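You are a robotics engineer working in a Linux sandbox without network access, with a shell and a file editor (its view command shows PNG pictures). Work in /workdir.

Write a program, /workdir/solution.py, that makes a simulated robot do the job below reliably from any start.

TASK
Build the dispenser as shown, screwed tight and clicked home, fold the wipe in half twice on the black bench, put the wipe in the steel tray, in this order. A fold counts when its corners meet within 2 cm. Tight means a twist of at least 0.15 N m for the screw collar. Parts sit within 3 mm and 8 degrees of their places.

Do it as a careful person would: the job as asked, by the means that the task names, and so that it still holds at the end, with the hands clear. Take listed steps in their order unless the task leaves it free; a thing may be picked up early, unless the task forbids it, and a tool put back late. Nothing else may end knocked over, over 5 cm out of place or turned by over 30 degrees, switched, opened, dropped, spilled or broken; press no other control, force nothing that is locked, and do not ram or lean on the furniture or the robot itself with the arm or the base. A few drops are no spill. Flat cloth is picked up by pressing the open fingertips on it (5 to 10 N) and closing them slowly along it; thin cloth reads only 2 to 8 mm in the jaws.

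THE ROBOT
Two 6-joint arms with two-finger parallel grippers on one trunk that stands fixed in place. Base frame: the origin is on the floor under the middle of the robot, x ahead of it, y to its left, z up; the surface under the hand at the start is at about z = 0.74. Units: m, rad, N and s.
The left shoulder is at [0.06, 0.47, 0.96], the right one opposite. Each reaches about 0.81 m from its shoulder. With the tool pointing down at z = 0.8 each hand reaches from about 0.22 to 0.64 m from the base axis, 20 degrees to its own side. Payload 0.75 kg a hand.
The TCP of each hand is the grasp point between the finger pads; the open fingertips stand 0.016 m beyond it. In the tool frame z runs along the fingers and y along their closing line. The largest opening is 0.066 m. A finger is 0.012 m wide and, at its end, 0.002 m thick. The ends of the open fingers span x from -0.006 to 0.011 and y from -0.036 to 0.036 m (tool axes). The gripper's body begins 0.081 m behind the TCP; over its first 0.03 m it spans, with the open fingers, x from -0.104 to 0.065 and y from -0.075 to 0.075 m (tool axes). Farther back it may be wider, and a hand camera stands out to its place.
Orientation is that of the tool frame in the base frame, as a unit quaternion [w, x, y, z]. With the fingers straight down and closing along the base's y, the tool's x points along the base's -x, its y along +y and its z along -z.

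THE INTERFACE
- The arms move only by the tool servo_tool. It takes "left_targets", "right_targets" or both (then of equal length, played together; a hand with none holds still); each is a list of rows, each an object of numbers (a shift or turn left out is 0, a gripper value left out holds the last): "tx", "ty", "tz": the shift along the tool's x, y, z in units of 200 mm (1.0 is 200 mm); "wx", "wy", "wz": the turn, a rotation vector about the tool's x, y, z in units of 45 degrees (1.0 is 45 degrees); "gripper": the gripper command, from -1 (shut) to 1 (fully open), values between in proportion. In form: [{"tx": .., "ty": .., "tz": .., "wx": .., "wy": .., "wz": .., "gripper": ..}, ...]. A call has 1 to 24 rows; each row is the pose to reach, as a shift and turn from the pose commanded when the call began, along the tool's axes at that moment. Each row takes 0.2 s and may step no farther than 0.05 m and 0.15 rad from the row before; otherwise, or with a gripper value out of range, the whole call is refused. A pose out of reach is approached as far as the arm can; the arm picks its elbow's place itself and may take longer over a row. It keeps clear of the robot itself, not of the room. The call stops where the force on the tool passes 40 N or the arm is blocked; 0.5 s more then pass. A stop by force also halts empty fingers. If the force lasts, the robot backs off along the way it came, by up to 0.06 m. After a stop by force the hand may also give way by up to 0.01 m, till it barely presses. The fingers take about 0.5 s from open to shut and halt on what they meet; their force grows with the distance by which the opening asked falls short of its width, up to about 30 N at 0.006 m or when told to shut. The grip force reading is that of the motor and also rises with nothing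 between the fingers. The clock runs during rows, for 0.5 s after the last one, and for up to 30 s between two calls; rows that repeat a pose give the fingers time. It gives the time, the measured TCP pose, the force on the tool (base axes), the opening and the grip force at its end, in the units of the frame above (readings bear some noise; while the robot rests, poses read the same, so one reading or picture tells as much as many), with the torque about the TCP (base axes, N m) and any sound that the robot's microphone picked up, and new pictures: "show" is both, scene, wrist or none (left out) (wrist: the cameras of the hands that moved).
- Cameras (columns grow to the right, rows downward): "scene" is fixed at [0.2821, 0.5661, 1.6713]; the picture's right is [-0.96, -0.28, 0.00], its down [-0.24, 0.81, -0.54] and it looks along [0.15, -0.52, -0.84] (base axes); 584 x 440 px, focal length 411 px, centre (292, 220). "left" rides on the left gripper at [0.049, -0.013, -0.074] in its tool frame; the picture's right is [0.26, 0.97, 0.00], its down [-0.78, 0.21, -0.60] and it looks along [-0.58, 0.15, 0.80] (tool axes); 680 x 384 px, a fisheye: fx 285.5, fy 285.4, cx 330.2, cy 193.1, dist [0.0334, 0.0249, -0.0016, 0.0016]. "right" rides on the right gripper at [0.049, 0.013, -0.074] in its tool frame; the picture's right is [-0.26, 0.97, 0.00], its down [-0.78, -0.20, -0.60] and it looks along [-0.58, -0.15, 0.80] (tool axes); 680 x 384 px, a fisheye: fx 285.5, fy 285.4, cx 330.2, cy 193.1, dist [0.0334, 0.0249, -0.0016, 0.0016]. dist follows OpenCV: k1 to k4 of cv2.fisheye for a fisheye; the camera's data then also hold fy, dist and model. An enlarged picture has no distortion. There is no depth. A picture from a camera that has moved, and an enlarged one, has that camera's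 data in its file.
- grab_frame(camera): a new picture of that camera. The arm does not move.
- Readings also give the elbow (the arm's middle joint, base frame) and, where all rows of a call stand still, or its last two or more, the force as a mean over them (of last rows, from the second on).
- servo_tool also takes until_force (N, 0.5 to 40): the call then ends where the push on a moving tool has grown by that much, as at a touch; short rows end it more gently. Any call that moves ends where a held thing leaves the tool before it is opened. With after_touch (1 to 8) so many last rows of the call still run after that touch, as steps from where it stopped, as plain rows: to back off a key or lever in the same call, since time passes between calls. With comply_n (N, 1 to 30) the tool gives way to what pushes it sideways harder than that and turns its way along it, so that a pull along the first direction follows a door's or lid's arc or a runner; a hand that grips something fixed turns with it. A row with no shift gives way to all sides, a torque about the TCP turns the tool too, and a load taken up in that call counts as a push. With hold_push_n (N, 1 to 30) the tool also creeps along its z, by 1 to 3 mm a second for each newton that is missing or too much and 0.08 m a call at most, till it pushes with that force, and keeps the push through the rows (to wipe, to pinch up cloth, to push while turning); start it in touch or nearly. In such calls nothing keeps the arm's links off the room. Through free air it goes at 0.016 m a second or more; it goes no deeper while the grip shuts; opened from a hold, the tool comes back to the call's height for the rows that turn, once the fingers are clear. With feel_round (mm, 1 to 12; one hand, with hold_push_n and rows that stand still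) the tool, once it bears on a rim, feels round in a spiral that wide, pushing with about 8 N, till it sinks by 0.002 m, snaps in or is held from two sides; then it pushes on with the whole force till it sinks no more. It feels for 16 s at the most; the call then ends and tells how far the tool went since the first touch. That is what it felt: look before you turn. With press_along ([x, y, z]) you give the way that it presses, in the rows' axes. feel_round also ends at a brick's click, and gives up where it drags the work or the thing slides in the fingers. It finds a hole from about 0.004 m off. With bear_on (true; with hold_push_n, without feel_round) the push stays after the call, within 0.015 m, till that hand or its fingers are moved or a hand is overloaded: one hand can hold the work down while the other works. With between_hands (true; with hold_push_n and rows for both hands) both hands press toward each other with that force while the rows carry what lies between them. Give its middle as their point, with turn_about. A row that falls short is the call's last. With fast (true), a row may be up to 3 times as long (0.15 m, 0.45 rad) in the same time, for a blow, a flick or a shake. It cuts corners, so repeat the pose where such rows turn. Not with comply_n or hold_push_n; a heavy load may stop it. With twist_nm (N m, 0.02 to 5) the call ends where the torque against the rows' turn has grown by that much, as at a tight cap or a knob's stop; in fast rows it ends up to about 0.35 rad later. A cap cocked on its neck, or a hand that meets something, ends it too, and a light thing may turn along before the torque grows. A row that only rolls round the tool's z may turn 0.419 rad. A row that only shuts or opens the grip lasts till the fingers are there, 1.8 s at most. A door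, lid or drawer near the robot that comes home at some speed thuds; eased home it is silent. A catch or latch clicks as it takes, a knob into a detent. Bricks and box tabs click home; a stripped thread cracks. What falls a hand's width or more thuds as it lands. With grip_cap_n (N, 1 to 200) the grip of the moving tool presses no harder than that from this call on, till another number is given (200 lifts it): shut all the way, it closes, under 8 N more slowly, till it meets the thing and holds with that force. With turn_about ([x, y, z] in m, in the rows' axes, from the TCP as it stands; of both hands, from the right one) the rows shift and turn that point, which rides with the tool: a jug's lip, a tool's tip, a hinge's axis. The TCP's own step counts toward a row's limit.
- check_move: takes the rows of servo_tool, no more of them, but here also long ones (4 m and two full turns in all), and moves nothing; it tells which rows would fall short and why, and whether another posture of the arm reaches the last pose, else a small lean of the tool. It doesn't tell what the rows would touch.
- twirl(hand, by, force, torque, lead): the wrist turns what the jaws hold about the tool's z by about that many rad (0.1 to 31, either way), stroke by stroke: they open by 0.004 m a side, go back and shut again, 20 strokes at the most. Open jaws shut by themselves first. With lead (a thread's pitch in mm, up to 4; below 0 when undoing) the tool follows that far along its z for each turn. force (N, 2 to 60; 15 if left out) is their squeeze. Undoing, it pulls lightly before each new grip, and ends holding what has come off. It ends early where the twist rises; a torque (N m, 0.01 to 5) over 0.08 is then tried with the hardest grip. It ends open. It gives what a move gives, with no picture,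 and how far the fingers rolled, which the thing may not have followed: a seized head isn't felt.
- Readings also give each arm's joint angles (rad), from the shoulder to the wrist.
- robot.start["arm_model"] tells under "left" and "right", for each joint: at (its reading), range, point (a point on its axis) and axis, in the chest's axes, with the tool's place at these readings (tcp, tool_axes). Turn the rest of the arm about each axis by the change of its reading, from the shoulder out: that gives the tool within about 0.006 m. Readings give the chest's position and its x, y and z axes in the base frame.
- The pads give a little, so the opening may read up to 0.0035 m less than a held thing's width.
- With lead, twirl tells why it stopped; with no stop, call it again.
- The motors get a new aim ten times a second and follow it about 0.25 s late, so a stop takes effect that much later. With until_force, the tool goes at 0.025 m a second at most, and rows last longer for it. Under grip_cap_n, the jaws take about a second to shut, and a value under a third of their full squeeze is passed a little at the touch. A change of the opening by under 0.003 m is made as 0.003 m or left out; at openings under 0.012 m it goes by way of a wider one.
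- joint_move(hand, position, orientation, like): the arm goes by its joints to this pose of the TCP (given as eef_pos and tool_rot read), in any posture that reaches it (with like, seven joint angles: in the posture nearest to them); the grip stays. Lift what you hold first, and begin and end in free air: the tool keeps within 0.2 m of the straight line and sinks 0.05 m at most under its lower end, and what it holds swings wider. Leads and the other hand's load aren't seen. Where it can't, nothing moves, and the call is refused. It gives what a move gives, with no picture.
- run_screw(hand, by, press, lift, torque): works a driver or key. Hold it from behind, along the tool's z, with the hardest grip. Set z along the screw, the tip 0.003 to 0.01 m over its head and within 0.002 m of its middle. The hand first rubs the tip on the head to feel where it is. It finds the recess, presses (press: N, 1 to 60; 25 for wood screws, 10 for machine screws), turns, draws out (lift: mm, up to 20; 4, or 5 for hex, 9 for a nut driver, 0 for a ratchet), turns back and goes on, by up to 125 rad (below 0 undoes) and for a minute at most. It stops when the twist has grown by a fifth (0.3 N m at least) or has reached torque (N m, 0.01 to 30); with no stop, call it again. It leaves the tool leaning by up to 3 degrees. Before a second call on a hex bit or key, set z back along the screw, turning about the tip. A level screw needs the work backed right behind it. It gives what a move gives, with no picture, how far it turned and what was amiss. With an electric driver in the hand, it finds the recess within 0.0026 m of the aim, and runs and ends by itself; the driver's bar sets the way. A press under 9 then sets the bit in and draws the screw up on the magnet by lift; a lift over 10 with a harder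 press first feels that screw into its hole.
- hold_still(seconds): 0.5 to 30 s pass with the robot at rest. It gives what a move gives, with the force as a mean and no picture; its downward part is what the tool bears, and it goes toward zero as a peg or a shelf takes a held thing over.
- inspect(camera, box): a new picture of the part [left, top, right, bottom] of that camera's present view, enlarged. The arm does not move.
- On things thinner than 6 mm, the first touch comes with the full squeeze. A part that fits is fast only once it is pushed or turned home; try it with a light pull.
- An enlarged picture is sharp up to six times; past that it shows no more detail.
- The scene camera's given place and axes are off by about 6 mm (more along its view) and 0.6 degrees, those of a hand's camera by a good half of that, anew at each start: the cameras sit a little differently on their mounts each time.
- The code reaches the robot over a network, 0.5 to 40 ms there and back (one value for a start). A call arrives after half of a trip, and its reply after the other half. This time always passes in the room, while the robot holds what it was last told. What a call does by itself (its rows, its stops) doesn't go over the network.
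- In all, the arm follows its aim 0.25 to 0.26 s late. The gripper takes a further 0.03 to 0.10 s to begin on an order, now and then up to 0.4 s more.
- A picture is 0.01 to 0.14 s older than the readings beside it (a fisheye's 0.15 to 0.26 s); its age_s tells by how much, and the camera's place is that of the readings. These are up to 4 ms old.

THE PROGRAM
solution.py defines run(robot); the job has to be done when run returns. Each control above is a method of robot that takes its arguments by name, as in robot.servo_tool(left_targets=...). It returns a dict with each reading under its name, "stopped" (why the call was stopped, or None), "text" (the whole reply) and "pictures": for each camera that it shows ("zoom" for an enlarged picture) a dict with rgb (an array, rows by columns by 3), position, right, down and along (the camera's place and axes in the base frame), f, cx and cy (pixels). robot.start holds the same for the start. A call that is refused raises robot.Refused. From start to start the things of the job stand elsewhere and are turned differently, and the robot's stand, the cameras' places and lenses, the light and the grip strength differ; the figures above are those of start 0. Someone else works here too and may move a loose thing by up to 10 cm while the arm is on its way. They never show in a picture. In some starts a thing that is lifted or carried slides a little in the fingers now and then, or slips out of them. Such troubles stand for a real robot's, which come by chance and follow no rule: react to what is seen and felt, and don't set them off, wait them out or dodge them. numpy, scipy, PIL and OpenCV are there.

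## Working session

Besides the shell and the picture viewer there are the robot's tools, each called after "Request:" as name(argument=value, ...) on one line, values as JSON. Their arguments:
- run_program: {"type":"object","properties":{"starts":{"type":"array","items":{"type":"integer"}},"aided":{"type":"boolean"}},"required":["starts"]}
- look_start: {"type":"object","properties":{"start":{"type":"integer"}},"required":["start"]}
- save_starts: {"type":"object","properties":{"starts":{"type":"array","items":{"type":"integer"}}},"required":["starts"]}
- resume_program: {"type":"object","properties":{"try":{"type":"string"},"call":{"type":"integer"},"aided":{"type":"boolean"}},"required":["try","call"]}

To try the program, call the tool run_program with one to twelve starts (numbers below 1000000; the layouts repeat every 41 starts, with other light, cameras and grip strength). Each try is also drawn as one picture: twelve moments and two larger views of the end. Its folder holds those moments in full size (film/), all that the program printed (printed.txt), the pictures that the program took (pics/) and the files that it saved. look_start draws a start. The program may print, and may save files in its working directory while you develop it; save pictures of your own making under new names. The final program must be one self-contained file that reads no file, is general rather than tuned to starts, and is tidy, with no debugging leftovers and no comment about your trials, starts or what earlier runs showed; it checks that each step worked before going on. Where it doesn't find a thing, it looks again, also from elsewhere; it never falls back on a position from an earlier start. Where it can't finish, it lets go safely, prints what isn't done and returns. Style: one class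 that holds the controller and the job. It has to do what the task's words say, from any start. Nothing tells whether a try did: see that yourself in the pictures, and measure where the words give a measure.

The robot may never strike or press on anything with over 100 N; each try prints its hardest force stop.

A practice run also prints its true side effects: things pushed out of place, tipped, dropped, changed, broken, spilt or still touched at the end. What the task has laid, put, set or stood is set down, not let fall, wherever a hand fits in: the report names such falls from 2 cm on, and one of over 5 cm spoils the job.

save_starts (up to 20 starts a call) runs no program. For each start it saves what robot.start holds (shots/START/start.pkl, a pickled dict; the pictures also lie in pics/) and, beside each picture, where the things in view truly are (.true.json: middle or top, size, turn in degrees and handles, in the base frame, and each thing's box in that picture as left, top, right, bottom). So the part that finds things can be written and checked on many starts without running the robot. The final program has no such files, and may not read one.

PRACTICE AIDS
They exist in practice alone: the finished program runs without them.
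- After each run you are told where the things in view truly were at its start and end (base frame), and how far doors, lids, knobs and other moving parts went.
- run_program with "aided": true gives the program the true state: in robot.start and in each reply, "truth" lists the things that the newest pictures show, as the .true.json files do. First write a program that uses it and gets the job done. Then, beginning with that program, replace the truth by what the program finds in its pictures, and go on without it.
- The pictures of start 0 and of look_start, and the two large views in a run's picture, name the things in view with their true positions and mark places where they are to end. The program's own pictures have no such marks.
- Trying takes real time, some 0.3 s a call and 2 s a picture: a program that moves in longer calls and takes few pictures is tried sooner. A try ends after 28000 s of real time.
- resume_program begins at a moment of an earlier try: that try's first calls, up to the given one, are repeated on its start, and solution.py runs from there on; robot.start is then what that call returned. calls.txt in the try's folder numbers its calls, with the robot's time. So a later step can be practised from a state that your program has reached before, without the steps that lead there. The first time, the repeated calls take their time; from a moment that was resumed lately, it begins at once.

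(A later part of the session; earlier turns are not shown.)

```bash
cd /workdir; cat src/70_wipe.py; cat src/06_parts.py
```

```text
    # ------------------------------------------------------------------ seeing the wipe

    def cloth(self, views, centre, reach, cell):
        """Points of the largest patch of the wipe's colour within reach of a centre, and points seen to be bare."""
        counts = np.full(2, 4 * int(reach / cell / 2))
        origin = centre[:2] - (counts - 1) * cell / 2
        votes = 0
        for view in views:
            image, weight = self.chart(view, origin, cell, counts, BENCH + 0.003)
            tint = self.tint(cv2.GaussianBlur(image, (0, 0), 0.8), FORMS['wipe'].hue)
            pale = (tint > 0.1) & (tint < 0.5) & (image[..., 1] > 0.55 * np.percentile(image[..., 1], 97))
            votes += weight * np.where(pale | ((image / view.arm.balance)[..., 1:].min(2) > 243), 1, -1)
        points = np.dstack([origin + np.moveaxis(np.indices(counts), 0, 2) * cell, np.full(counts, BENCH)])
        patches, count = ndimage.label(ndimage.binary_opening(votes > 0))
        return points[patches == np.bincount(patches.ravel(), minlength=2)[1:].argmax() + 1], points[votes < 0]

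    def find_wipe(self):
        """Look down on the wipe and renew the places of its corners."""
        arm, centre = self.right, self.wipe.mean(0)
        way = azimuth(centre - arm.shoulder)
        spot = arm.shoulder + heading(way) * np.clip(norm((centre - arm.shoulder)[:2]) - 0.12, 0.3, 0.45)
        self.park(self.left)
        views = self.tour(arm, [(*spot[:2], 0.97, way + yaw, lean, way) for yaw, lean in ((0.6, 0), (0, -0.35), (-0.6, 0))])
        points, _ = self.cloth(views, centre, 0.32, 0.002)
        self.show_cloth('wipe', views, centre, 0.32, 0.002, points)  # dev
        first = self.bisector(self.corner(self.wipe, 0, 1)) + np.pi
        first += wrap(np.radians(cv2.minAreaRect(points[:, :2].astype(np.float32))[2] + 45) - first, np.pi / 2)
        self.wipe = np.array([self.apex(points, heading(first + i * np.pi / 2)) for i in range(4)])

    @staticmethod
    def apex(points, outward):
        """Where the two edges meet that bound the points at a right-angled corner."""
        sides = [heading(azimuth(outward) + way * np.pi / 4) for way in (-1, 1)]
        near = points[points @ outward > (points @ outward).max() - 0.018]
        return Z * BENCH + sum(side * np.percentile(near @ side, 99) for side in sides)

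    def find_corner(self, arm, corner, reach):
        """How far from its supposed place the hand's camera shows a corner of the wipe, or None if it doesn't."""
        view, point = self.look(arm), corner[:3, 3]
        points, bare = self.cloth([view], point, reach + 0.025, 0.001)
        self.show_cloth('corner', [view], point, reach + 0.025, 0.001, points)  # dev
        if len(points) < 300:
            return None
        apex = self.apex(points, -heading(self.bisector(corner)))
        return apex - point if np.sum(norm(bare - apex) < 0.015) > 300 and norm(apex - point) < reach else None

    # ------------------------------------------------------------------ planning for the wipe

    @staticmethod
    def corner(outline, index, other):
        """The frame of a corner of an outline: its y runs along the edge to the other corner, its x along the second."""
        edges = unit(outline[[(2 * index - other) % 4, other % 4]] - outline[index])
        return pose(outline[index], np.vstack([edges, Z]).T)

    @staticmethod
    def bisector(corner):
        return azimuth(corner[:, 0] + corner[:, 1])

    @staticmethod
    def tiptoe(point, yaw, leans):
        """Tool poses with the fingertips at a point; a lean is a level vector, as long as the fingers lean that way."""
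        T = np.zeros((*np.shape(leans)[:-1], 4, 4)) + np.eye(4)
        T[..., :3, :3] = Rotation.from_rotvec(np.cross(leans, Z)).as_matrix() @ downward(yaw)
        return shifted(T, point - T[..., :3, :3] @ TIP + Z * 0.005 * np.abs(T[..., 2, :1]))

    def map_room(self):
        """Note for each cell over the bench how far it is from the nearest thing."""
        tops = np.full(MAP_SIZE[:2], -1)
        cells = np.clip(np.round((self.obstacles() - MAP_ORIGIN) / CELL).astype(int), 0, MAP_SIZE - 1)
        np.maximum.at(tops, tuple(cells[:, :2].T), cells[:, 2])
        self.room = ndimage.distance_transform_edt(ndimage.grey_closing(tops, 5)[..., None] < np.arange(MAP_SIZE[2])) * CELL

    def room_at(self, points):
        cells = np.clip(((points - MAP_ORIGIN) / CELL + 0.5).astype(int), 0, MAP_SIZE - 1)
        return self.room[cells[..., 0], cells[..., 1], cells[..., 2]]

    def stance(self, arm, corner, gap, spots, yaw, leans, costs):
        """The cheapest of these leans with which the fingertips can stand at spots in a corner's frame.

        The hand keeps within gap of the corner on the side of the other hand.
        """
        for point in apply(corner, spots):
            T = self.tiptoe(point, yaw, leans)
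            q, strain = self.joints(arm, T), self.strain(arm, T)
            costs = costs + strain ** 2 + 100 * (strain > 0.95) * strain + 100 * (np.abs(q[:, 5] - q[:, 0] + yaw) > np.pi)
            chosen = costs < costs.min() + 50
            T, q, leans, costs = T[chosen], q[chosen], leans[chosen], costs[chosen]
            hand = HAND_PROBES[:, :3] @ T[:, :3, :3].transpose(0, 2, 1) + T[:, None, :3, 3]
            pitch = q[:, 1:3].sum(1, keepdims=True)
            forearm = (T[:, :3, 3] - arm.lengths[2] * T[:, :3, 2]
                       - np.arange(0, 0.25, 0.04)[:, None, None] * (heading(q[:, 0]) * np.sin(pitch) + Z * np.cos(pitch)))
            room = np.minimum((self.room_at(hand) - HAND_PROBES[:, 3]).min(1), self.room_at(forearm).min(0) - 0.05)
            room = np.minimum(room, gap - ((hand - corner[:3, 3]) @ corner[:3, 1]).max(1))
            floor = (hand[..., 2] - HAND_PROBES[:, 3]).min(1) - BENCH + 0.012
            lack = np.maximum(0, -np.minimum(room, floor))
            costs = costs + 0.5 * np.exp(-np.maximum(room, 0) / 0.01) + 100 * (lack > 0) + 1e4 * lack
        best = costs.argmin()
        return Record(arm=arm, point=apply(corner, spots[0]), yaw=yaw, lean=leans[best], cost=costs[best])

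    def pinching(self, arm, corner, style, yaw):
        """The stance for pinching a corner: both fingertips stand on the bench, on either side of it."""
        spots, leans = (X + Y) * style.bite + np.array([(0, 0, 0), style.slide]), np.arange(-18, 19) * 0.05
        options = [self.stance(arm, corner, style.gap, spots, yaw + skew, np.outer(leans, heading(self.bisector(corner) + skew)),
                               style.care * (leans - style.lean) ** 2 + 12 * skew ** 2) for skew in (-0.2, 0, 0.2)]
        return min(options, key=lambda option: option.cost)

    def passing(self, route, stop):
        """The stance at a stop of a hand's route."""
        target, (*spot, swivel, along, across, care) = route.target, stop
        yaw = route.yaw + route.turn + swivel * np.sign(np.linalg.det(target))
        leans = (LEANS + [along, across, 0]) @ target[:3, :3].T
        return self.stance(route.arm, target, route.style.gap, [spot], yaw, leans, care * norm(LEANS) ** 2)

    def plan_route(self, arm, source, target, style, limit):
        """How a hand can bring a corner from source to target at a cost under the limit, its camera in or out."""
        best, way = Record(cost=np.inf), azimuth(source[:3, 3] - arm.shoulder)
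        for yaw in way + wrap(self.bisector(source) - way + np.array(style.cameras)):
            route = Record(arm=arm, source=source, target=target, style=style, yaw=yaw, cost=0,
                           turn=wrap(azimuth(target[:, 1]) - azimuth(source[:, 1])))
            for stop in (style.close[-1], None, *style.lay[::2]):
                if route.cost < min(limit, best.cost):
                    route.cost += (self.passing(route, stop) if stop else self.pinching(arm, source, style, yaw)).cost
            if route.cost < min(limit, best.cost):
                best = route
        return best

    def plan_routes(self, before, after, sources, targets, style, limit):
        """How both hands can bring two corners of one outline to two corners of another."""
        plan = Record(cost=0, routes=[])
        for arm, way in zip(self.arms, (1, -1)):
            plan.routes.append(self.plan_route(arm, self.corner(before, *sources[::way]), self.corner(after, *targets[::way]),
                                               style, limit - plan.cost))
            plan.cost += plan.routes[-1].cost
        return plan

    def spare_room(self, outline):
        """How far the wipe would lie from the things on the bench and from its front edge."""
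        rim = resample(outline, 0.015)[0]
        return min(self.room_at(rim).min(), outline[:, 0].min() - self.places['nest'].pose[0, 3] + NEST_SETBACK)

    def plan_laying(self, corner, limit=100):
        """How to lift the folded wipe by its four corners and lay it along a diagonal of the tray."""
        outline, best = apply(self.places['tray'].pose, square(0, 72)), Record(cost=np.inf)
        for i in range(4):
            target = self.corner(outline, i, i - int(np.sign(np.linalg.det(corner))))
            route = self.plan_route(self.right, corner, target, TRAY_LAYING, limit)
            if route.cost < np.inf and route.cost + 0.1 * route.turn ** 2 < best.cost:
                best = Record(cost=route.cost + 0.1 * route.turn ** 2, routes=[route])
        return best

    def plan_second_fold(self, outline, limit=100):
        """How to turn one end of the halved wipe over onto the other; corners 0 and 1 are those of its open side."""
        best = Record(cost=np.inf)
        for end in ([0, 3], [1, 2]):
            sources = sorted(end, key=lambda i: -outline[i, 1])
            targets = [i ^ 1 for i in sources]
            after = outline + unit(outline[sources[0]] - outline[targets[0]]) * SECOND_FOLD.haul
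            after[sources] = (after[sources] + after[targets]) / 2
            room = self.spare_room(after)
            if room > 0.008:
                plan = self.plan_routes(outline, after, sources, targets, SECOND_FOLD, min(limit, best.cost))
                plan.result = np.roll(after, -min(targets), axis=0)
                if plan.cost < best.cost:
                    plan.cost += 0.02 / room + self.plan_laying(self.corner(plan.result, 0, 1)).cost
                if plan.cost < best.cost:
                    best = plan
        return best

    def plan_first_fold(self, outline):
        """How to lift the open wipe by one side, lay half of it down and bring that side back onto the other."""
        best, places = Record(cost=100), []
        for x, y, yaw in np.mgrid[0.22:0.62:0.02, -0.24:0.2:0.02, -np.pi:np.pi:np.pi / 12].reshape(3, -1).T:
            after = apply(pose((x, y, BENCH), turn(Z * yaw)), HALVED)
            room = self.spare_room(after)
            if room > 0.015:
                places.append((0.04 / room, after))
        for cost, after in sorted(places, key=lambda place: norm(place[1].mean(0)[:2] - [0.45, 0]))[:500]:
            cost += self.plan_second_fold(after, best.cost - cost).cost
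            for i in range(4):
                sources, targets = ([i, (i + 1) % 4], [0, 1]) if outline[i, 1] > outline[(i + 1) % 4, 1] else ([(i + 1) % 4, i], [1, 0])
                change = wrap(azimuth(after[1] - after[0]) - azimuth(outline[(i + 1) % 4] - outline[i]))
                if abs(change) < 2.0 and cost < best.cost:
                    plan = self.plan_routes(outline, after, sources, targets, FIRST_FOLD, best.cost - cost)
                    if plan.cost + cost < best.cost:
                        best = Record(cost=plan.cost + cost, routes=plan.routes, result=after)
        return best

    # ------------------------------------------------------------------ handling the wipe

    @staticmethod
    def displaced(stance, shift):
        return Record(**{**vars(stance), 'point': stance.point + shift})

    def touch_down(self, arm, goal):
        """Set the open fingertips on the bench and bear on them."""
        self.move(arm, shifted(goal, Z * 0.012), speed=0.01, relax=True)
        self.settle(arm, shifted(goal, Z * 0.012), TIP, 0.0015)
        self.move(arm, shifted(goal, -Z * 0.001), speed=0.005, free=False, steady=True)
        for _ in range(4):
            before = self.tool(arm)
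            self.press(arm, TIP, 4)
            self.note('touch', arm.name, offset(goal, before, TIP)[:3], offset(goal, self.tool(arm), TIP)[:3], 'roll', self.tool(arm)[2, 1], arm.force)  # dev
            if offset(before, self.tool(arm), TIP)[2] > -0.0012:
                break

    def gather(self, routes):
        """Shut the jaws slowly along the bench, giving way inward as the corners rise between them."""
        starts = [self.tool(route.arm) for route in routes]
        for _ in range(4):
            widths, moves = np.r_[np.arange(0, max(route.arm.width for route in routes), 0.005)[::-1], 0, 0], []
            for route, start in zip(routes, starts):
                arm, slide = route.arm, route.source[:3, :3] @ route.style.slide
                openings = np.minimum(widths, arm.width)
                path = [self.joints(arm, shifted(start, slide * (1 - opening / OPENING))) for opening in openings]
                moves.append((arm, path + self.loading(arm, TIP, 3), openings))
            if not self.drive(moves, free=False, steady=True, grip_cap_n=200)['stopped']:
                break

    def carry(self, stops, speed=0.016):
        """Move the hands together through the stops, each a list of stances."""
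        paths = [[] for _ in stops[0]]
        for before, after in zip(stops, stops[1:]):
            steps = max(max(norm(b.point - a.point) / speed, (abs(b.yaw - a.yaw) + norm(b.lean - a.lean)) / 0.1)
                        for a, b in zip(before, after))
            for path, a, b in zip(paths, before, after):
                path += [self.joints(a.arm, self.tiptoe(a.point + s * (b.point - a.point), a.yaw + s * (b.yaw - a.yaw),
                                                        a.lean + s * (b.lean - a.lean))) for s in self.eased(steps)]
        return self.drive([(stance.arm, np.array(path), None) for stance, path in zip(stops[0], paths)], free=False)

    def follow(self, routes, stops, speed=0.02):
        """Move the hands on through these stops of their routes."""
        stances = [[self.passing(route, stop) for route in routes] for stop in stops]
        self.note('stances', *[[(round(s.cost, 1), round(np.degrees(s.yaw)), *(np.linalg.solve(r.target[:3, :3], s.lean)[:2] * 100).round().astype(int).tolist()) for r, s in zip(routes, both)] for both in stances])  # dev
        self.carry([[route.stance for route in routes]] + stances, speed)
        for route, stance in zip(routes, stances[-1]):
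            route.stance = stance

    def take_corners(self, routes):
        """Pinch the corners and lift them a little."""
        for route in routes:
            arm, stance = route.arm, self.pinching(route.arm, route.source, route.style, route.yaw)
            self.travel(arm, self.tiptoe(stance.point + Z * 0.035, stance.yaw, stance.lean), OPENING)
            miss = self.find_corner(arm, route.source, 0.04)
            if miss is not None:
                route.source = shifted(route.source, miss)
            stance = route.stance = self.pinching(arm, route.source, route.style, route.yaw)
            self.note('stance', arm.name, stance.point, 'yaw', np.degrees(stance.yaw), 'lean', stance.lean @ heading(self.bisector(route.source)), 'cost', stance.cost, 'seen', miss)  # dev
            self.touch_down(arm, self.tiptoe(stance.point, stance.yaw, stance.lean))
        self.probe('wipe', 'set')  # dev
        self.gather(routes)
        self.probe('wipe', 'shut')  # dev
        down = [self.displaced(route.stance, apply(self.tool(route.arm), TIP) - route.stance.point) for route in routes]
        for route, stance in zip(routes, down):
            route.stance = self.displaced(stance, route.source[:3, :3] @ [0.01, 0, 0.035])
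        self.carry([down, [route.stance for route in routes]], 0.012)
        for route in routes:
            self.anchor(route.arm)
        self.probe('wipe', 'held', [route.arm for route in routes])  # dev

    def release(self, routes):
        self.call('servo_tool', **{route.arm.name + '_targets': [{'gripper': self.grip_value(0.05)}] * 2 for route in routes})
        self.carry([[route.stance for route in routes],
                    [self.displaced(route.stance, Z * 0.03 - self.tool(route.arm)[:3, 2] * 0.02) for route in routes]])
        self.probe('wipe', 'laid', [route.arm for route in routes])  # dev

    def aim_at_corners(self, routes, reach):
        """Look where the corners lie that the held ones are to meet."""
        misses = np.array([self.seen(route, self.find_corner(route.arm, route.target, reach)) for route in routes])
        along = unit(sum(route.target[:3, 0] for route in routes))
        ahead = np.outer(misses @ along, along)
        for route, shift in zip(routes, ahead + (misses - ahead).mean(0)):
            route.target = shifted(route.target, shift)

    def fold(self, plan):
        routes, style = plan.routes, plan.routes[0].style
        self.routes = routes  # dev
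        self.take_corners(routes)
        self.follow(routes, style.lay[:1])
        self.probe('wipe', 'top')  # dev
        self.follow(routes, style.lay[1:] or style.lay)
        self.probe('wipe', 'crease')  # dev
        self.aim_at_corners(routes, 0.07)
        self.follow(routes, style.close[:-2])
        self.probe('wipe', 'mid')  # dev
        self.aim_at_corners(routes, 0.03)
        self.follow(routes, style.close[-2:], 0.012)
        self.probe('wipe', 'down', self.arms)  # dev
        self.release(routes)
        self.wipe = plan.result

    def show_cloth(self, *words): pass  # dev
    FIRST_FOLD.cameras = SECOND_FOLD.cameras = TRAY_LAYING.cameras = (0, np.pi)  # dev
def square(z, half):
    return ring(z, 0, (half, half), count=4)


def labels(half_width, distance, heights):
    """Outlines of the bands of a label on each of four walls."""
    return [np.array([[distance, -half_width, low], [distance, half_width, low], [distance, half_width, high],
                      [distance, -half_width, high]]) / 1000 @ turn(Z * wall * np.pi / 2).T
            for wall in range(4) for low, high in zip(heights, heights[1:])]


FORMS = {
    'bottle': shape([np.vstack([lathe((0, 1.9), (2, 3.85), (67.3, 3.85), (69.3, 2.35), half=(22.2, 22.2)),
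                                ring(72, 15.1)]), lathe((72, 15.1), (85, 15.2), (85.9, 14.7))],
                    [ring(85.9, 9)] + labels(20.1, 26.15, (27.6, 53.3, 59.8)), middle=43, hue=(34, 14), sides=4,
                    marks=[(square(62, 27), 1)], blur=4),
    'pump': shape([lathe((-72.4, 2.8), (-30.2, 2.8)), lathe((-30.2, 2.8), (-24.1, 7.6), (0, 7.6)),
                   lathe((0, 14.5), (2.1, 14.5)), lathe((2.1, 6.2), (33.2, 6.2), (33.7, 5.7)),
                   lathe((33.7, 3.2), (40, 3.2), (40.5, 2.7))], middle=-16, sides=1,
                  rest=pose(Z * 0.0143, turn(Y * np.radians(80.9))),
                  marks=[(ring(7, 0, (21, 2.8), (-50, 0), 4), 1), (ring(13, 0, (13, 7.6), (-14, 0), 4), 1),
                         (ring(13, 0, (2, 14), (1, 0), 4), 1), (ring(18, 0, (16, 4), (20, 0), 4), 1)]),
    'stem': shape([lathe((33.7, 3.2), (39.3, 3.2), (40.5, 2))], [ring(40.5, 2), ring(39.3, 3.2), ring(33.7, 5.45)],
                  middle=36),
    'collar': shape([lathe((0, 20.9), (10.8, 20.9), (13.1, 20.6), (13.8, 20.3))], [ring(13.7, 20.4), ring(13.8, 7.35)],
                    middle=7, hue=(0, 16), marks=[(ring(10, 21), 1)], blur=3),
    'sleeve': shape([lathe((0, 10.5), (0.6, 11.15), (24.5, 11.15), (25.1, 10.55))],
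                    [ring(25.1, 10.55), ring(25.1, 7.4), ring(24.5, 6.8)], [ring(0.6, 6.8)], mouth=(0.0245, 0.0065),
                    middle=12.5, hue=(152, 25), marks=[(ring(16, 12), 1)], blur=3),
    'dish': shape([lathe((0, 7), (8.5, 22.8), (20, 23.55))],
                  [ring(20, 23.55), ring(20, 22.2)], [ring(13.5, 17)], mouth=(0.02, 0.0217), middle=14,
                  marks=[(ring(20, 23.5), 1)]),
    'cover': shape([lathe((0, 27.2), (12.2, 27.2), (13.95, 26.45), (14.7, 24.7))], middle=7.5, hue=(214, 20),
                   marks=[(ring(10, 27.5), 1)], blur=3),
    'nest': shape([block((-32, 32), (-46.2, 46.2), (0, 1.6)), block((-32.1, 32.1), (-32.1, 32.1), (1.6, 21.5))],
                  [square(21.5, 32.1), square(21.5, 28)], middle=15, sides=2,
                  marks=[(square(21.5, 32), 1), (ring(1.6, 0, (32, 46), count=4), 1)]),
    'stand': shape([lathe((0, 28), (4.8, 28)), lathe((4.8, 14), (78.9, 14))],
                   [ring(4.8, 28), ring(78.9, 14), ring(78.9, 9.1)], middle=40,
                   marks=[(ring(4.8, 28), 1), (ring(78.9, 14), 1), (ring(78.9, 9.1), -1)]),
    'tray': shape([lathe((0, 6), (22, 10), half=(100, 100))], [ring(22, 10, (100, 100))], middle=11, sides=4,
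                  marks=[(ring(22, 10, (100, 100)), 1)], blur=4),
    'leaflet': shape([np.vstack([block((-96, 96), (-210, 210), (0,)), block((-2, 2), (-210, 210), (265,))])],
                     middle=100, sides=2, marks=[(ring(0, 0, (96, 210), count=4), 1)], blur=5),
    'wipe': shape([block((-152, 152), (-152, 152), (0, 1))], hue=(195, 30), sides=4, marks=[(square(1, 152), 1)],
                  blur=12),
    'corner': shape([], [np.array([[0, 0, 1], [22, 0, 1], [0, 0, 1], [0, 22, 1]]) / 1000], middle=1, sides=1,
                    marks=[(np.array([[0, 0, 1], [30, 0, 1], [0, 30, 1]]) / 1000, 1.6)], blur=1.5),
}

# The hand in its tool frame; the finger is the one on the side of +y, with the jaws shut.
FINGER = [np.vstack([block((-1, 9), (0, 2), (16,)), block((-27, 20), (6, 25), (-50,))]),
          block((-28, 28), (6, 27), (-78, -47))]
PALM = [block((-22, 22), (-78, 78), (-108, -75)), block((15, 66), (-26, 26), (-97, -68)),
        block((-117, -20), (-27, 27), (-142, -94)), block((-42, 42), (-42, 42), (-250, -85))]
PAD = np.array([0.0035, 0, 0.012])       # middle of the gripping ends of the fingers
HUB = np.array([0, 0, 0.012])            # the point between them that stays put when the wrist rolls
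TIP = np.array([0.004, 0, FINGERTIP])    # middle of the fingertips
FINGER_FACES, PALM_FACES = [faces(body) for body in FINGER], [faces(body) for body in PALM]
FINGER_SKIN, PALM_SKIN = [np.vstack([surface_points(body, 0.014) for body in bodies]) for bodies in (FINGER, PALM)]
ROBOT_STAND = surface_points(block((120, 185), (-620, 620), (740, 835)), 0.02)

# Where a part may be gripped: height on its axis and width there. It is fitted with the first of these grips.
GRIPS = {'bottle': [(0.078, 0.029)], 'pump': [(0.019, 0.012), (-0.014, 0.0145), (-0.040, 0.005)],
         'collar': [(0.007, 0.040)], 'sleeve': [(0.014, 0.021)], 'dish': [(0.014, 0.046)], 'cover': [(0.007, 0.053)]}

# The dispenser from the bottom up. A part is aimed at onto, to within play, and ends seat above that one's origin. So
# far above the seat it clears the work (clear) and may catch on an edge (rim). A push fit is pressed at its floor.
STEPS = {
    'bottle': Record(onto='nest', play=0.003, seat=0.004, clear=0.0175, rim=0.0175, floor=None),
    'pump': Record(onto='bottle', play=0.006, seat=0.086, clear=0.0725, rim=0.0725, floor=None),
    'collar': Record(onto='stem', play=0.0018, seat=-0.003, clear=0.0435, rim=0.025, floor=None),
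    'sleeve': Record(onto='stem', play=0.0016, seat=0.005, clear=0.0355, rim=0.0287, floor=None),
    'dish': Record(onto='stem', play=0.0015, seat=0.0337, clear=0.0068, rim=0.0068, floor=0.0135),
    'cover': Record(onto='dish', play=0.002, seat=0.0137, clear=0.0063, rim=0.0063, floor=0.0147),
}
AWKWARD = 5.0                   # a part whose grasp costs more than this is first moved to a better spot
LEAD = 0.003 / (2 * np.pi)      # how far the collar sinks for each radian
COLLAR_HOME = -0.009            # its height over the pump's origin when it is right down
NEST_SETBACK = 0.207            # how far behind the bench's front edge the nest is bolted down
SIDE = 0.303                    # of the open wipe
HALVED = np.array([[0, 1, 0], [0, -1, 0], [1, -1, 0], [1, 1, 0]]) * [0.145, SIDE / 2, 0]
LEANS = np.array([(x, y, 0) for x in np.arange(-8, 9) * 0.15 for y in np.arange(-8, 9) * 0.15 if np.hypot(x, y) < 1.25])
CELL = 0.005                    # of the map of the room over the bench
MAP_ORIGIN, MAP_SIZE = np.array([0.05, -0.65, BENCH]), np.array([180, 260, 70])
HAND_PROBES = np.vstack([np.c_[points, np.full(len(points), margin)] for points, margin in
                         [(surface_points(body, 0.026), 0.018) for body in PALM]
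                         + [((surface_points(body, 0.02) + Y * OPENING / 2) * [1, side, 1], 0.004)
                            for body in FINGER for side in (1, -1)]])

# How a hand handles a corner of the wipe. Each stop is given from the corner that it is to meet: the fingertips' place
# (along the wipe's side, across toward the other hand, up), their swivel, their lean (along, across) and how much
# that lean matters.
FIRST_FOLD = Record(
    gap=SIDE / 2, bite=0.008, slide=(0.014, 0.014, 0), lean=0.0, care=2,
    lay=[(-0.03, 0.012, 0.29, 0.8, 0, 0, 1), (0.04, 0.012, 0.22, 0.8, 0, 0, 1), (0.16, 0.012, 0.11, 0.8, 0, 0, 1)],
    close=[(0.08, 0.012, 0.065, 0.4, 0, 0, 1), (0.04, 0.013, 0.035, 0.1, 0, 0, 1), (0.017, 0.015, 0.01, 0, 0, 0, 2)])
SECOND_FOLD = Record(
    gap=0.0725, bite=0.012, slide=(0.008, 0.008, 0), lean=0.7, care=4, haul=0.1,
    lay=[(0.2, 0.016, 0.115, 0, -0.5, 0.5, 2)],
    close=[(0.13, 0.016, 0.12, -0.6, -0.1, 0.5, 1), (0.07, 0.016, 0.09, -1.1, 0.2, 0.5, 1),
           (0.035, 0.016, 0.05, -1.4, 0.4, 0.5, 1), (0.017, 0.016, 0.016, -1.57, 0.45, 0.45, 4)])
TRAY_LAYING = Record(
    gap=np.inf, bite=0.016, slide=(0.008, 0.008, 0), lean=0.0, care=2,
    lay=[(0.145, 0.145, 0.22, 0, 0, 0, 1)], close=[(0.1, 0.1, 0.135, 0, 0, 0, 1), (0.016, 0.016, 0.018, 0, 0, 0, 2)])
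```

```bash
cd /workdir; cat src/00_head.py src/05_shapes.py src/10_class.py src/20_arm.py
```

```text
"""Build the alcohol dispenser, fold the wipe twice and lay it in the steel tray.

Poses are 4 x 4 matrices in the base frame; units are m, rad and N.
"""
from types import SimpleNamespace as Record

import cv2
import numpy as np
from scipy import ndimage
from scipy.spatial import ConvexHull, cKDTree
from scipy.spatial.transform import Rotation

X, Y, Z = np.eye(3)
BENCH = 0.74                # height of the bench top
FINGERTIP = 0.016           # how far the fingertips stand beyond the TCP
OPENING = 0.066             # largest opening of the jaws
PARTS_AREA = (0.50, 0.27), (0.31, 0.37)     # middle and half sizes of where things are looked for
WIPE_AREA = (0.48, -0.08), (0.20, 0.28)
TRAY_AREA = (0.48, -0.38), (0.20, 0.24)
LEAFLET_AREA = (0.82, 0.15), (0.16, 0.30)
STATIONS = {    # where the hands look from: x, y, z, yaw, lean and the azimuth of the lean
    'left': [(0.36, 0.24, 0.98, 0.0, 0.2, 3.1), (0.42, 0.12, 0.97, 0.9, 0.3, -1.6), (0.52, 0.32, 0.96, 1.3, 0.35, -0.3),
             (0.55, 0.46, 0.97, 0.1, 0.2, 3.1), (0.34, 0.50, 0.97, -0.4, 0.35, 2.8), (0.33, 0.35, 0.96, -1.6, 0.25, 1.6),
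             (0.56, 0.33, 0.95, -2.1, 0.35, 0.3), (0.47, 0.13, 0.98, -0.6, 0.1, -0.6), (0.44, 0.38, 0.98, 0.0, 0.1, 3.1)],
    'right': [(0.42, -0.35, 0.98, -0.9, 0.2, 2.2), (0.42, -0.42, 0.98, 0.6, 0.25, -2.2),
              (0.52, -0.22, 0.97, 1.7, 0.3, -0.5), (0.36, -0.12, 1.0, 1.2, 0.25, -2.4),
              (0.40, -0.06, 1.0, 0.0, 0.15, 2.5), (0.50, -0.05, 0.96, -1.2, 0.35, 1.2)]}
ROW_KEYS = ('tx', 'ty', 'tz', 'wx', 'wy', 'wz')


def unit(v):
    v = np.asarray(v, float)
    return v / np.maximum(np.linalg.norm(v, axis=-1, keepdims=True), 1e-12)


def norm(v):
    return np.linalg.norm(v, axis=-1)


def wrap(angle, period=2 * np.pi):
    return (angle + period / 2) % period - period / 2


def heading(angle):
    return np.stack([np.cos(angle), np.sin(angle), 0.0 * angle], axis=-1)


def azimuth(v):
    return np.arctan2(v[..., 1], v[..., 0])


def turn(vector):
    """Rotation matrix of a rotation vector."""
    return cv2.Rodrigues(np.asarray(vector, float))[0]


def turn_vector(matrix):
    return Rotation.from_matrix(matrix).as_rotvec()


def angle_between(A, B):
    return np.arccos(np.clip((np.sum(A[:3, :3] * B[:3, :3]) - 1) / 2, -1, 1))


def pose(position=(0, 0, 0), rotation=np.eye(3)):
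    T = np.eye(4)
    T[:3, :3], T[:3, 3] = rotation, position
    return T


def inverse(T):
    return pose(-T[:3, :3].T @ T[:3, 3], T[:3, :3].T)


def apply(T, points):
    return np.asarray(points) @ T[:3, :3].T + T[:3, 3]


def shifted(T, shift):
    moved = T.copy()
    moved[..., :3, 3] += shift
    return moved


def turned(T, vector, centre=None):
    """The pose turned by a rotation vector (base axes) about a point, by default its own origin."""
    centre = T[:3, 3] if centre is None else centre
    R = turn(vector)
    return pose(centre + R @ (T[:3, 3] - centre), R @ T[:3, :3])


def offset(A, B, point=(0, 0, 0)):
    """How far a point that rides with a pose shifts, and how far the pose turns, from A to B."""
    return np.r_[apply(B, point) - apply(A, point), turn_vector(B[:3, :3] @ A[:3, :3].T)]


def swing(a, b):
    """Shortest rotation vector that takes direction a to direction b."""
    axis = np.cross(a, b)
    return unit(axis) * np.arctan2(norm(axis), np.dot(a, b))


def downward(yaw, lean=0.0, toward=0.0):
    """Tool axes with the fingers down, turned by yaw, the fingers then leant toward an azimuth."""
    return turn(np.cross(heading(toward), Z) * lean) @ turn(Z * yaw) @ np.diag([-1.0, 1.0, -1.0])


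def ring(z, radius, half=(0, 0), centre=(0, 0), count=48):
    """A circle at height z, or a rectangle with corners of that radius; given in mm."""
    angles = (np.arange(count) + 0.5) * 2 * np.pi / count
    spokes = np.c_[np.cos(angles), np.sin(angles)]
    return np.c_[spokes * radius + np.sign(spokes) * half + centre, np.full(count, z)] / 1000


def lathe(*profile, half=(0, 0)):
    """Vertices of a convex body from (z, radius) pairs in mm."""
    return np.vstack([ring(z, radius, half) for z, radius in profile])


def block(xs, ys, zs):
    return np.array([[x, y, z] for x in xs for y in ys for z in zs]) / 1000


def faces(vertices):
    return np.unique(ConvexHull(vertices).equations.round(6), axis=0)


def surface_points(vertices, spacing):
    """Points spread over a convex body."""
    points = []
    for a, b, c in vertices[ConvexHull(vertices).simplices]:
        count = int(max(norm(b - a), norm(c - a)) / spacing) + 1
        points += [a + ((b - a) * i + (c - a) * k) / count for i in range(count + 1) for k in range(count + 1 - i)]
    return np.array(points)[np.unique(np.round(np.array(points) / spacing), axis=0, return_index=True)[1]]


def shape(bodies, lines=(), sunk=(), mouth=None, middle=0.0, hue=None, marks=(), blur=1.2, sides=0,
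          rest=np.eye(4)):
    """Convex bodies, the edges drawn on them, and edges seen only through a round mouth (z, radius).

    marks are loops inside which it is brighter or more coloured (1) or darker (-1), true to within blur.
    rest is its pose on a level surface; it then looks the same from so many sides (0: from all).
    """
    corners, middle = np.vstack([*bodies, *lines]), Z * middle / 1000
    size = norm(corners - middle).max()
    skin = np.vstack([surface_points(body, max(0.004, size / 14)) for body in bodies] or lines)
    return Record(bodies=bodies, faces=[faces(body) for body in bodies], lines=list(lines), sunk=list(sunk),
                  mouth=mouth, middle=middle, hue=hue, marks=marks, blur=blur / 1000, sides=sides, rest=rest,
                  corners=corners, size=size, skin=skin)


def depth_in(form, T, point):
    """How deep a point lies inside a shape at this pose; below zero it is outside."""
    local = np.r_[apply(inverse(T), point), 1]
    return max((-(planes @ local).max() for planes in form.faces), default=-1.0)


def pierces(planes, points, eye, skin=0.00015, behind=0.0):
    """Which lines of sight, from the eye to the points and so far behind them, pass through a convex body."""
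    way = eye - points
    height = points @ planes[:, :3].T + planes[:, 3] + skin
    slope = way @ planes[:, :3].T
    cut = -height / np.where(np.abs(slope) < 1e-12, 1e-12, slope)
    enter = np.maximum(np.where(slope <= -1e-12, cut, -np.inf).max(1), -behind / norm(way))
    leave = np.minimum(np.where(slope > -1e-12, cut, np.inf).min(1), 1.0)
    return enter < leave


def resample(loop, spacing):
    """Evenly spaced points and tangents along a closed polygon."""
    steps = np.roll(loop, -1, axis=0) - loop
    ends = np.cumsum(norm(steps))
    count = max(8, int(ends[-1] / spacing))
    along = (np.arange(count) + 0.5) * ends[-1] / count
    i = np.searchsorted(ends, along)
    tangents = unit(steps[i])
    return loop[i] + steps[i] - tangents * (ends[i] - along)[:, None], tangents


# What may be wrong with an arm's readings, as standard deviations: joint zeros, place of the shoulder,
# place and turn of the camera on the hand.
ARM_ERRORS = np.array([0.012, 0.008, 0.008, 0.05, 0.04, 0.055] + [0.007] * 3 + [0.004] * 3 + [0.006] * 3)
STIFFNESS = np.array([43, 265, 227, 10, 37, 10.4])     # of the joints, N m per rad


class Unfinished(Exception):
    """A step of the job can't be done."""


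class Mishap(Exception):
    """Something has gone wrong that another attempt may put right."""


class DispenserJob:
    """The controller and the job."""

    def __init__(self, robot):
        self.robot = robot
        self.left, self.right = self.arms = [self.describe_arm(name) for name in ('left', 'right')]
        self.places = {}        # where each thing that isn't in a hand stands
        self.sightings = []     # what the cameras have seen of these places
        self.missing = {}       # where things that have gone astray were last
        self.built = []         # the parts that are in their places
        self.ground = None      # outline of the part of the bench where they stood
        self.sounds = ''        # what the microphone has picked up during the present step

    @staticmethod
    def given_pose(picture):
        axes = np.array([picture['right'], picture['down'], picture['along']]).T
        return pose(picture['position'], Rotation.from_matrix(axes).as_matrix())

    # ------------------------------------------------------------------ kinematics

    def describe_arm(self, name):
        """Geometry, friction estimate and calibration of one arm."""
        start = self.robot.start
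        model = start['arm_model'][name]
        used = [0, 1, 3, 4, 5, 6]
        at = np.array(model['at'])[used]
        axes = np.array(model['axis'])[used]
        _, shoulder, elbow, _, wrist, _ = np.array(model['point'])[used]
        upper, fore, hand = elbow - shoulder, wrist - elbow, np.array(model['tcp']) - wrist
        arm = Record(
            name=name, shoulder=shoulder + start['chest position'], lengths=norm([upper, fore, hand]),
            crook=np.arctan2(upper[:2] @ unit((wrist - shoulder)[:2]), upper[2]) - at[1],
            signs=np.sign([axes[0, 2], 1, 1, axes[3] @ fore, 1, axes[5] @ hand]),
            limits=np.array(model['range'])[used],
            sag=np.array([0, -0.009, -0.004, 0, 0, 0]),                     # middle of each joint's dead band
            play=np.array([0.0065, 0.012, 0.009, 0.003, 0.0025, 0.0055]),   # half of its width
            unsure=False,                                                   # the robot has changed its own aim
            errors=np.zeros(len(ARM_ERRORS)), held=None, rested=True,
            balance=self.white_balance(start['pictures'][name]['rgb']))
        self.note_readings(arm, start)
        arm.command = arm.q + arm.sag
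        arm.mount = inverse(self.forward(arm, arm.q)) @ self.given_pose(start['pictures'][name])
        arm.lens = self.make_view(arm, start['pictures'][name])
        return arm

    @staticmethod
    def forward(arm, q):
        """Tool pose at these joint angles."""
        upper, fore, hand = arm.lengths
        a, b = q[1] + arm.crook, q[1] + q[2]
        waist = turn(Z * q[0])
        R = waist @ turn(Y * b) @ turn(Z * q[3]) @ turn(Y * q[4]) @ turn(Z * q[5])
        wrist = waist @ [upper * np.sin(a) + fore * np.sin(b), 0, upper * np.cos(a) + fore * np.cos(b)]
        return pose(arm.shoulder + wrist + hand * R[:, 2], R)

    @staticmethod
    def backward(arm, T):
        """Joint angles (elbow up, wrist bent down) for tool poses; the arm is stretched if they are too far."""
        upper, fore, hand = arm.lengths
        wrist = T[..., :3, 3] - hand * T[..., :3, 2] - arm.shoulder
        reach = np.minimum(norm(wrist), upper + fore - 1e-6)
        waist, zenith = azimuth(wrist), np.arctan2(norm(wrist[..., :2]), wrist[..., 2])
        a = zenith - np.arccos((upper ** 2 + reach ** 2 - fore ** 2) / (2 * upper * reach))
        b = zenith + np.arccos((fore ** 2 + reach ** 2 - upper ** 2) / (2 * fore * reach))
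        c, s = np.cos(waist), np.sin(waist)
        axes = [[c * np.cos(b), s * np.cos(b), -np.sin(b)], [-s, c, 0 * b], [c * np.sin(b), s * np.sin(b), np.cos(b)]]
        W = np.einsum('ij...,...jk->ik...', axes, T[..., :3, :3])
        return np.array([waist, a - arm.crook, b - a + arm.crook, np.arctan2(W[1, 2], W[0, 2]),
                         np.arccos(np.clip(W[2, 2], -1, 1)), np.arctan2(W[2, 1], -W[2, 0])]).T

    def tool(self, arm, q=None, errors=None):
        """Where the tool truly is at these (or the present) joint readings."""
        q = arm.q if q is None else q
        errors = arm.errors if errors is None else errors
        return shifted(self.forward(arm, q + errors[:6]), errors[6:9])

    def joints(self, arm, T):
        """The joint readings at which the tool truly has this pose."""
        return self.backward(arm, shifted(T, -arm.errors[6:9])) - arm.errors[:6]

    def strain(self, arm, T):
        """How awkward poses are for the arm: 0 is easy, 1 or more is not to be used."""
        q = self.joints(arm, T)
        bend = q[..., 2] - arm.crook
        room = np.minimum(q - arm.limits[:, 0], arm.limits[:, 1] - q)[..., [0, 1, 3, 4, 5]].min(-1)
        return np.max([(0.85 - bend) / 0.4, (bend - 2.2) / 0.35, (0.7 - q[..., 4]) / 0.52, (0.4 - room) / 0.33], 0, initial=0)

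    # ------------------------------------------------------------------ motion

    def note_readings(self, arm, reply):
        w, x, y, z = reply[arm.name + '_tool_rot']
        arm.q = self.backward(arm, pose(reply[arm.name + '_eef_pos'], Rotation.from_quat([x, y, z, w]).as_matrix()))
        arm.posture = list(reply[arm.name + '_joint angles'])
        arm.width = reply[arm.name + '_grip_width']
        arm.force = np.array(reply.get(arm.name + '_mean force', reply[arm.name + '_contact_force']))
        arm.torque = np.array(reply[arm.name + '_ft_torque'])

    def call(self, control, **arguments):
        """Use one of the robot's controls and note what it reads afterwards."""
        reply = getattr(self.robot, control)(**arguments)
        self.sounds += str(reply.get('heard') or '')
        for arm in self.arms:
            self.note_readings(arm, reply)
        return reply

    def drive(self, moves, free=True, relax=False, steady=False, **options):
        """Play joint paths of equal length, given as (arm, joint rows, openings or None).

        Each joint is aimed past its target by its dead band; with steady, the way of the whole path counts for
        that. In free air what is left over teaches the band. With relax the aim ends in the middle of the band,
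        where the joint doesn't creep.
        """
        plans, pushes = [], []
        for arm, path, openings in moves:
            way = np.vstack([arm.q, path])
            index, span = np.arange(1, len(way)), len(way) if steady else 2
            ahead = way[np.minimum(index + span, len(path))] - way[np.maximum(index - span - 1, 0)]
            push = np.clip(ahead / 0.0015, -1, 1) ** 3
            aims = way[1:] + arm.sag + arm.play * push
            plans.append((arm, np.vstack([aims, aims[-1], way[-1] + arm.sag]) if relax else aims, openings))
            pushes.append(push[-1])
        reply = self.play(plans, **options)
        for (arm, path, _), push in zip(moves, pushes):
            if free and not arm.unsure:
                miss = np.clip(path[-1] - arm.q, -0.015, 0.015) * (np.abs(push) > 0.9)
                arm.sag += miss * [0.4, 0.4, 0.4, 0.3, 0.2, 0.3]
                arm.play = np.clip(arm.play + 0.08 * miss * push, 0.001, 0.02)
        return reply

    def play(self, plans, **options):
        """Send the motors these aims, given as (arm, joint rows, openings or None), leading in to the first."""
        jumps = [offset(self.forward(arm, arm.command), self.forward(arm, aims[0])) for arm, aims, _ in plans]
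        lead = np.linspace(0, 1, int(max(max(norm(j[:3]) / 0.04, norm(j[3:]) / 0.13) for j in jumps)) + 2)[1:-1, None]
        plans = [(arm, np.vstack([arm.command + lead * (aims[0] - arm.command), aims]), openings)
                 for arm, aims, openings in plans]
        for first in range(0, len(plans[0][1]), 24):
            targets = {}
            for arm, aims, openings in plans:
                origin = inverse(self.forward(arm, arm.command))
                rows = targets[arm.name + '_targets'] = []
                for i, aim in enumerate(aims[first:first + 24], first):
                    step = origin @ self.forward(arm, aim)
                    values = np.r_[step[:3, 3] / 0.2, turn_vector(step[:3, :3]) / (np.pi / 4)]
                    rows.append(dict(zip(ROW_KEYS, values.tolist())))
                    if openings is not None:
                        rows[-1]['gripper'] = self.grip_value(np.take(openings, i, mode='clip'))
            reply = self.call('servo_tool', **targets, **options)
            for arm, aims, _ in plans:
                arm.command, arm.rested = aims[first:first + 24][-1].copy(), False
                if reply['stopped'] or 'hold_push_n' in options or 'out of reach' in reply['text']:
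                    arm.command, arm.unsure = arm.q + arm.sag, True
            if reply['stopped']:
                break
        for arm, _, _ in plans:
            self.check_grip(arm, reply)
        return reply

    @staticmethod
    def grip_value(opening):
        return float(np.clip(2 * opening / OPENING - 1, -1, 1))

    def anchor(self, arm):
        """In free air, give the motors an aim that is known again."""
        if arm.unsure:
            aim = arm.q + arm.sag
            T = self.forward(arm, aim)
            x, y, z, w = Rotation.from_matrix(T[:3, :3]).as_quat().tolist()
            self.call('joint_move', hand=arm.name, position=T[:3, 3].tolist(), orientation=[w, x, y, z], like=arm.posture)
            self.note('anchor', aim - arm.sag - arm.q)  # dev
            arm.command, arm.unsure, arm.rested = aim, False, False

    def line(self, arm, goal, start=None, speed=0.034, rows=None):
        """Joint rows along the straight line to a pose, easing off at the end; speed is the longest step."""
        start = self.tool(arm) if start is None else start
        first, last = self.joints(arm, start), self.joints(arm, goal)

        def between(s):
            return pose(start[:3, 3] + s * (goal - start)[:3, 3], self.tool(arm, first + s * (last - first))[:3, :3])

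        shares = np.linspace(0, 1, 13)
        poses = [between(s) for s in shares]
        effort = np.cumsum([0] + [max(norm((b - a)[:3, 3]) / speed, angle_between(a, b) / 0.105, 1e-6)
                                  for a, b in zip(poses, poses[1:])])
        steps = self.eased(rows or effort[-1]) * effort[-1]
        return np.array([self.joints(arm, between(s)) for s in np.interp(steps, effort, shares)])

    @staticmethod
    def eased(length):
        """Fractions of a way that is so many full steps long, with short first and last steps."""
        steps = np.r_[0.6, np.ones(max(0, int(np.ceil(length - 1.4)))), 0.6, 0.2]
        return np.cumsum(steps) / steps.sum()

    def move(self, arm, goal, opening=None, speed=0.034, **options):
        return self.drive([(arm, self.line(arm, goal, speed=speed), opening)], **options)

    def nudge(self, arm, point, shift):
        """Shift a point of the tool a little by three joints alone; friction keeps the others just where they are."""
        here, joints = self.tool(arm), np.eye(6)[[1, 3, 4]]
        effect = np.array([offset(here, self.tool(arm, arm.q + 1e-3 * joint), point)[:3] for joint in joints]) * 1e3
        change = np.linalg.solve(effect @ effect.T + 4e-4 * np.eye(3), effect @ shift) @ joints
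        shares = np.linspace(0, 1, int(norm(shift) / 0.003) + 2)[1:]
        return self.drive([(arm, arm.q + np.outer(shares, change), None)], free=False, relax=True, steady=True)

    @staticmethod
    def slant(arm, point):
        """The way that a point goes, for each unit of depth, when the shoulder alone lowers it."""
        lever = point - arm.shoulder
        return heading(azimuth(lever)) * lever[2] / norm(lever[:2]) - Z

    def settle(self, arm, goal, point, tolerance):
        """Bring a point of the tool, which is near its place, right there."""
        slant = self.slant(arm, apply(goal, point))
        for _ in range(7):
            miss = offset(self.tool(arm), goal, point)[:3]
            aside = miss + slant * miss[2]
            self.note('settle', aside[:2], miss[2] * 1000)  # dev
            if norm(aside) < tolerance and abs(miss[2]) < 0.0018:
                break
            if norm(aside) < 0.0035:
                self.nudge(arm, point, miss if abs(miss[2]) > 0.0012 else aside)
            else:
                self.move(arm, goal, speed=0.015, relax=True)

    def jaws(self, arm, opening, **options):
        """Open or shut the jaws where the hand stands."""
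        rows = [{'gripper': self.grip_value(opening)}] * 2
        return self.call('servo_tool', **{arm.name + '_targets': rows}, **options)

    def loading(self, arm, point, force=0.0, twist=0.0):
        """How far to aim each joint ahead for a point of the tool to bear straight down and to twist clockwise."""
        here = self.tool(arm)
        effect = np.array([offset(here, self.tool(arm, arm.q - nudge), point) for nudge in 1e-4 * np.eye(6)]) * 1e4
        return (force * effect[:, 2] + twist * effect[:, 5]) / STIFFNESS

    def press(self, arm, point, force, twist=0.0):
        """Load what the tool touches or holds."""
        shares = np.r_[np.linspace(0, 1, int(force / 3) + 2)[1:], 1]
        path = arm.q + np.outer(shares, self.loading(arm, point, force, twist))
        return self.drive([(arm, path, None)], free=False, steady=True)

    def ease(self, arm):
        """Let the arm stand without pushing."""
        return self.drive([(arm, [arm.q], None)], free=False)
```

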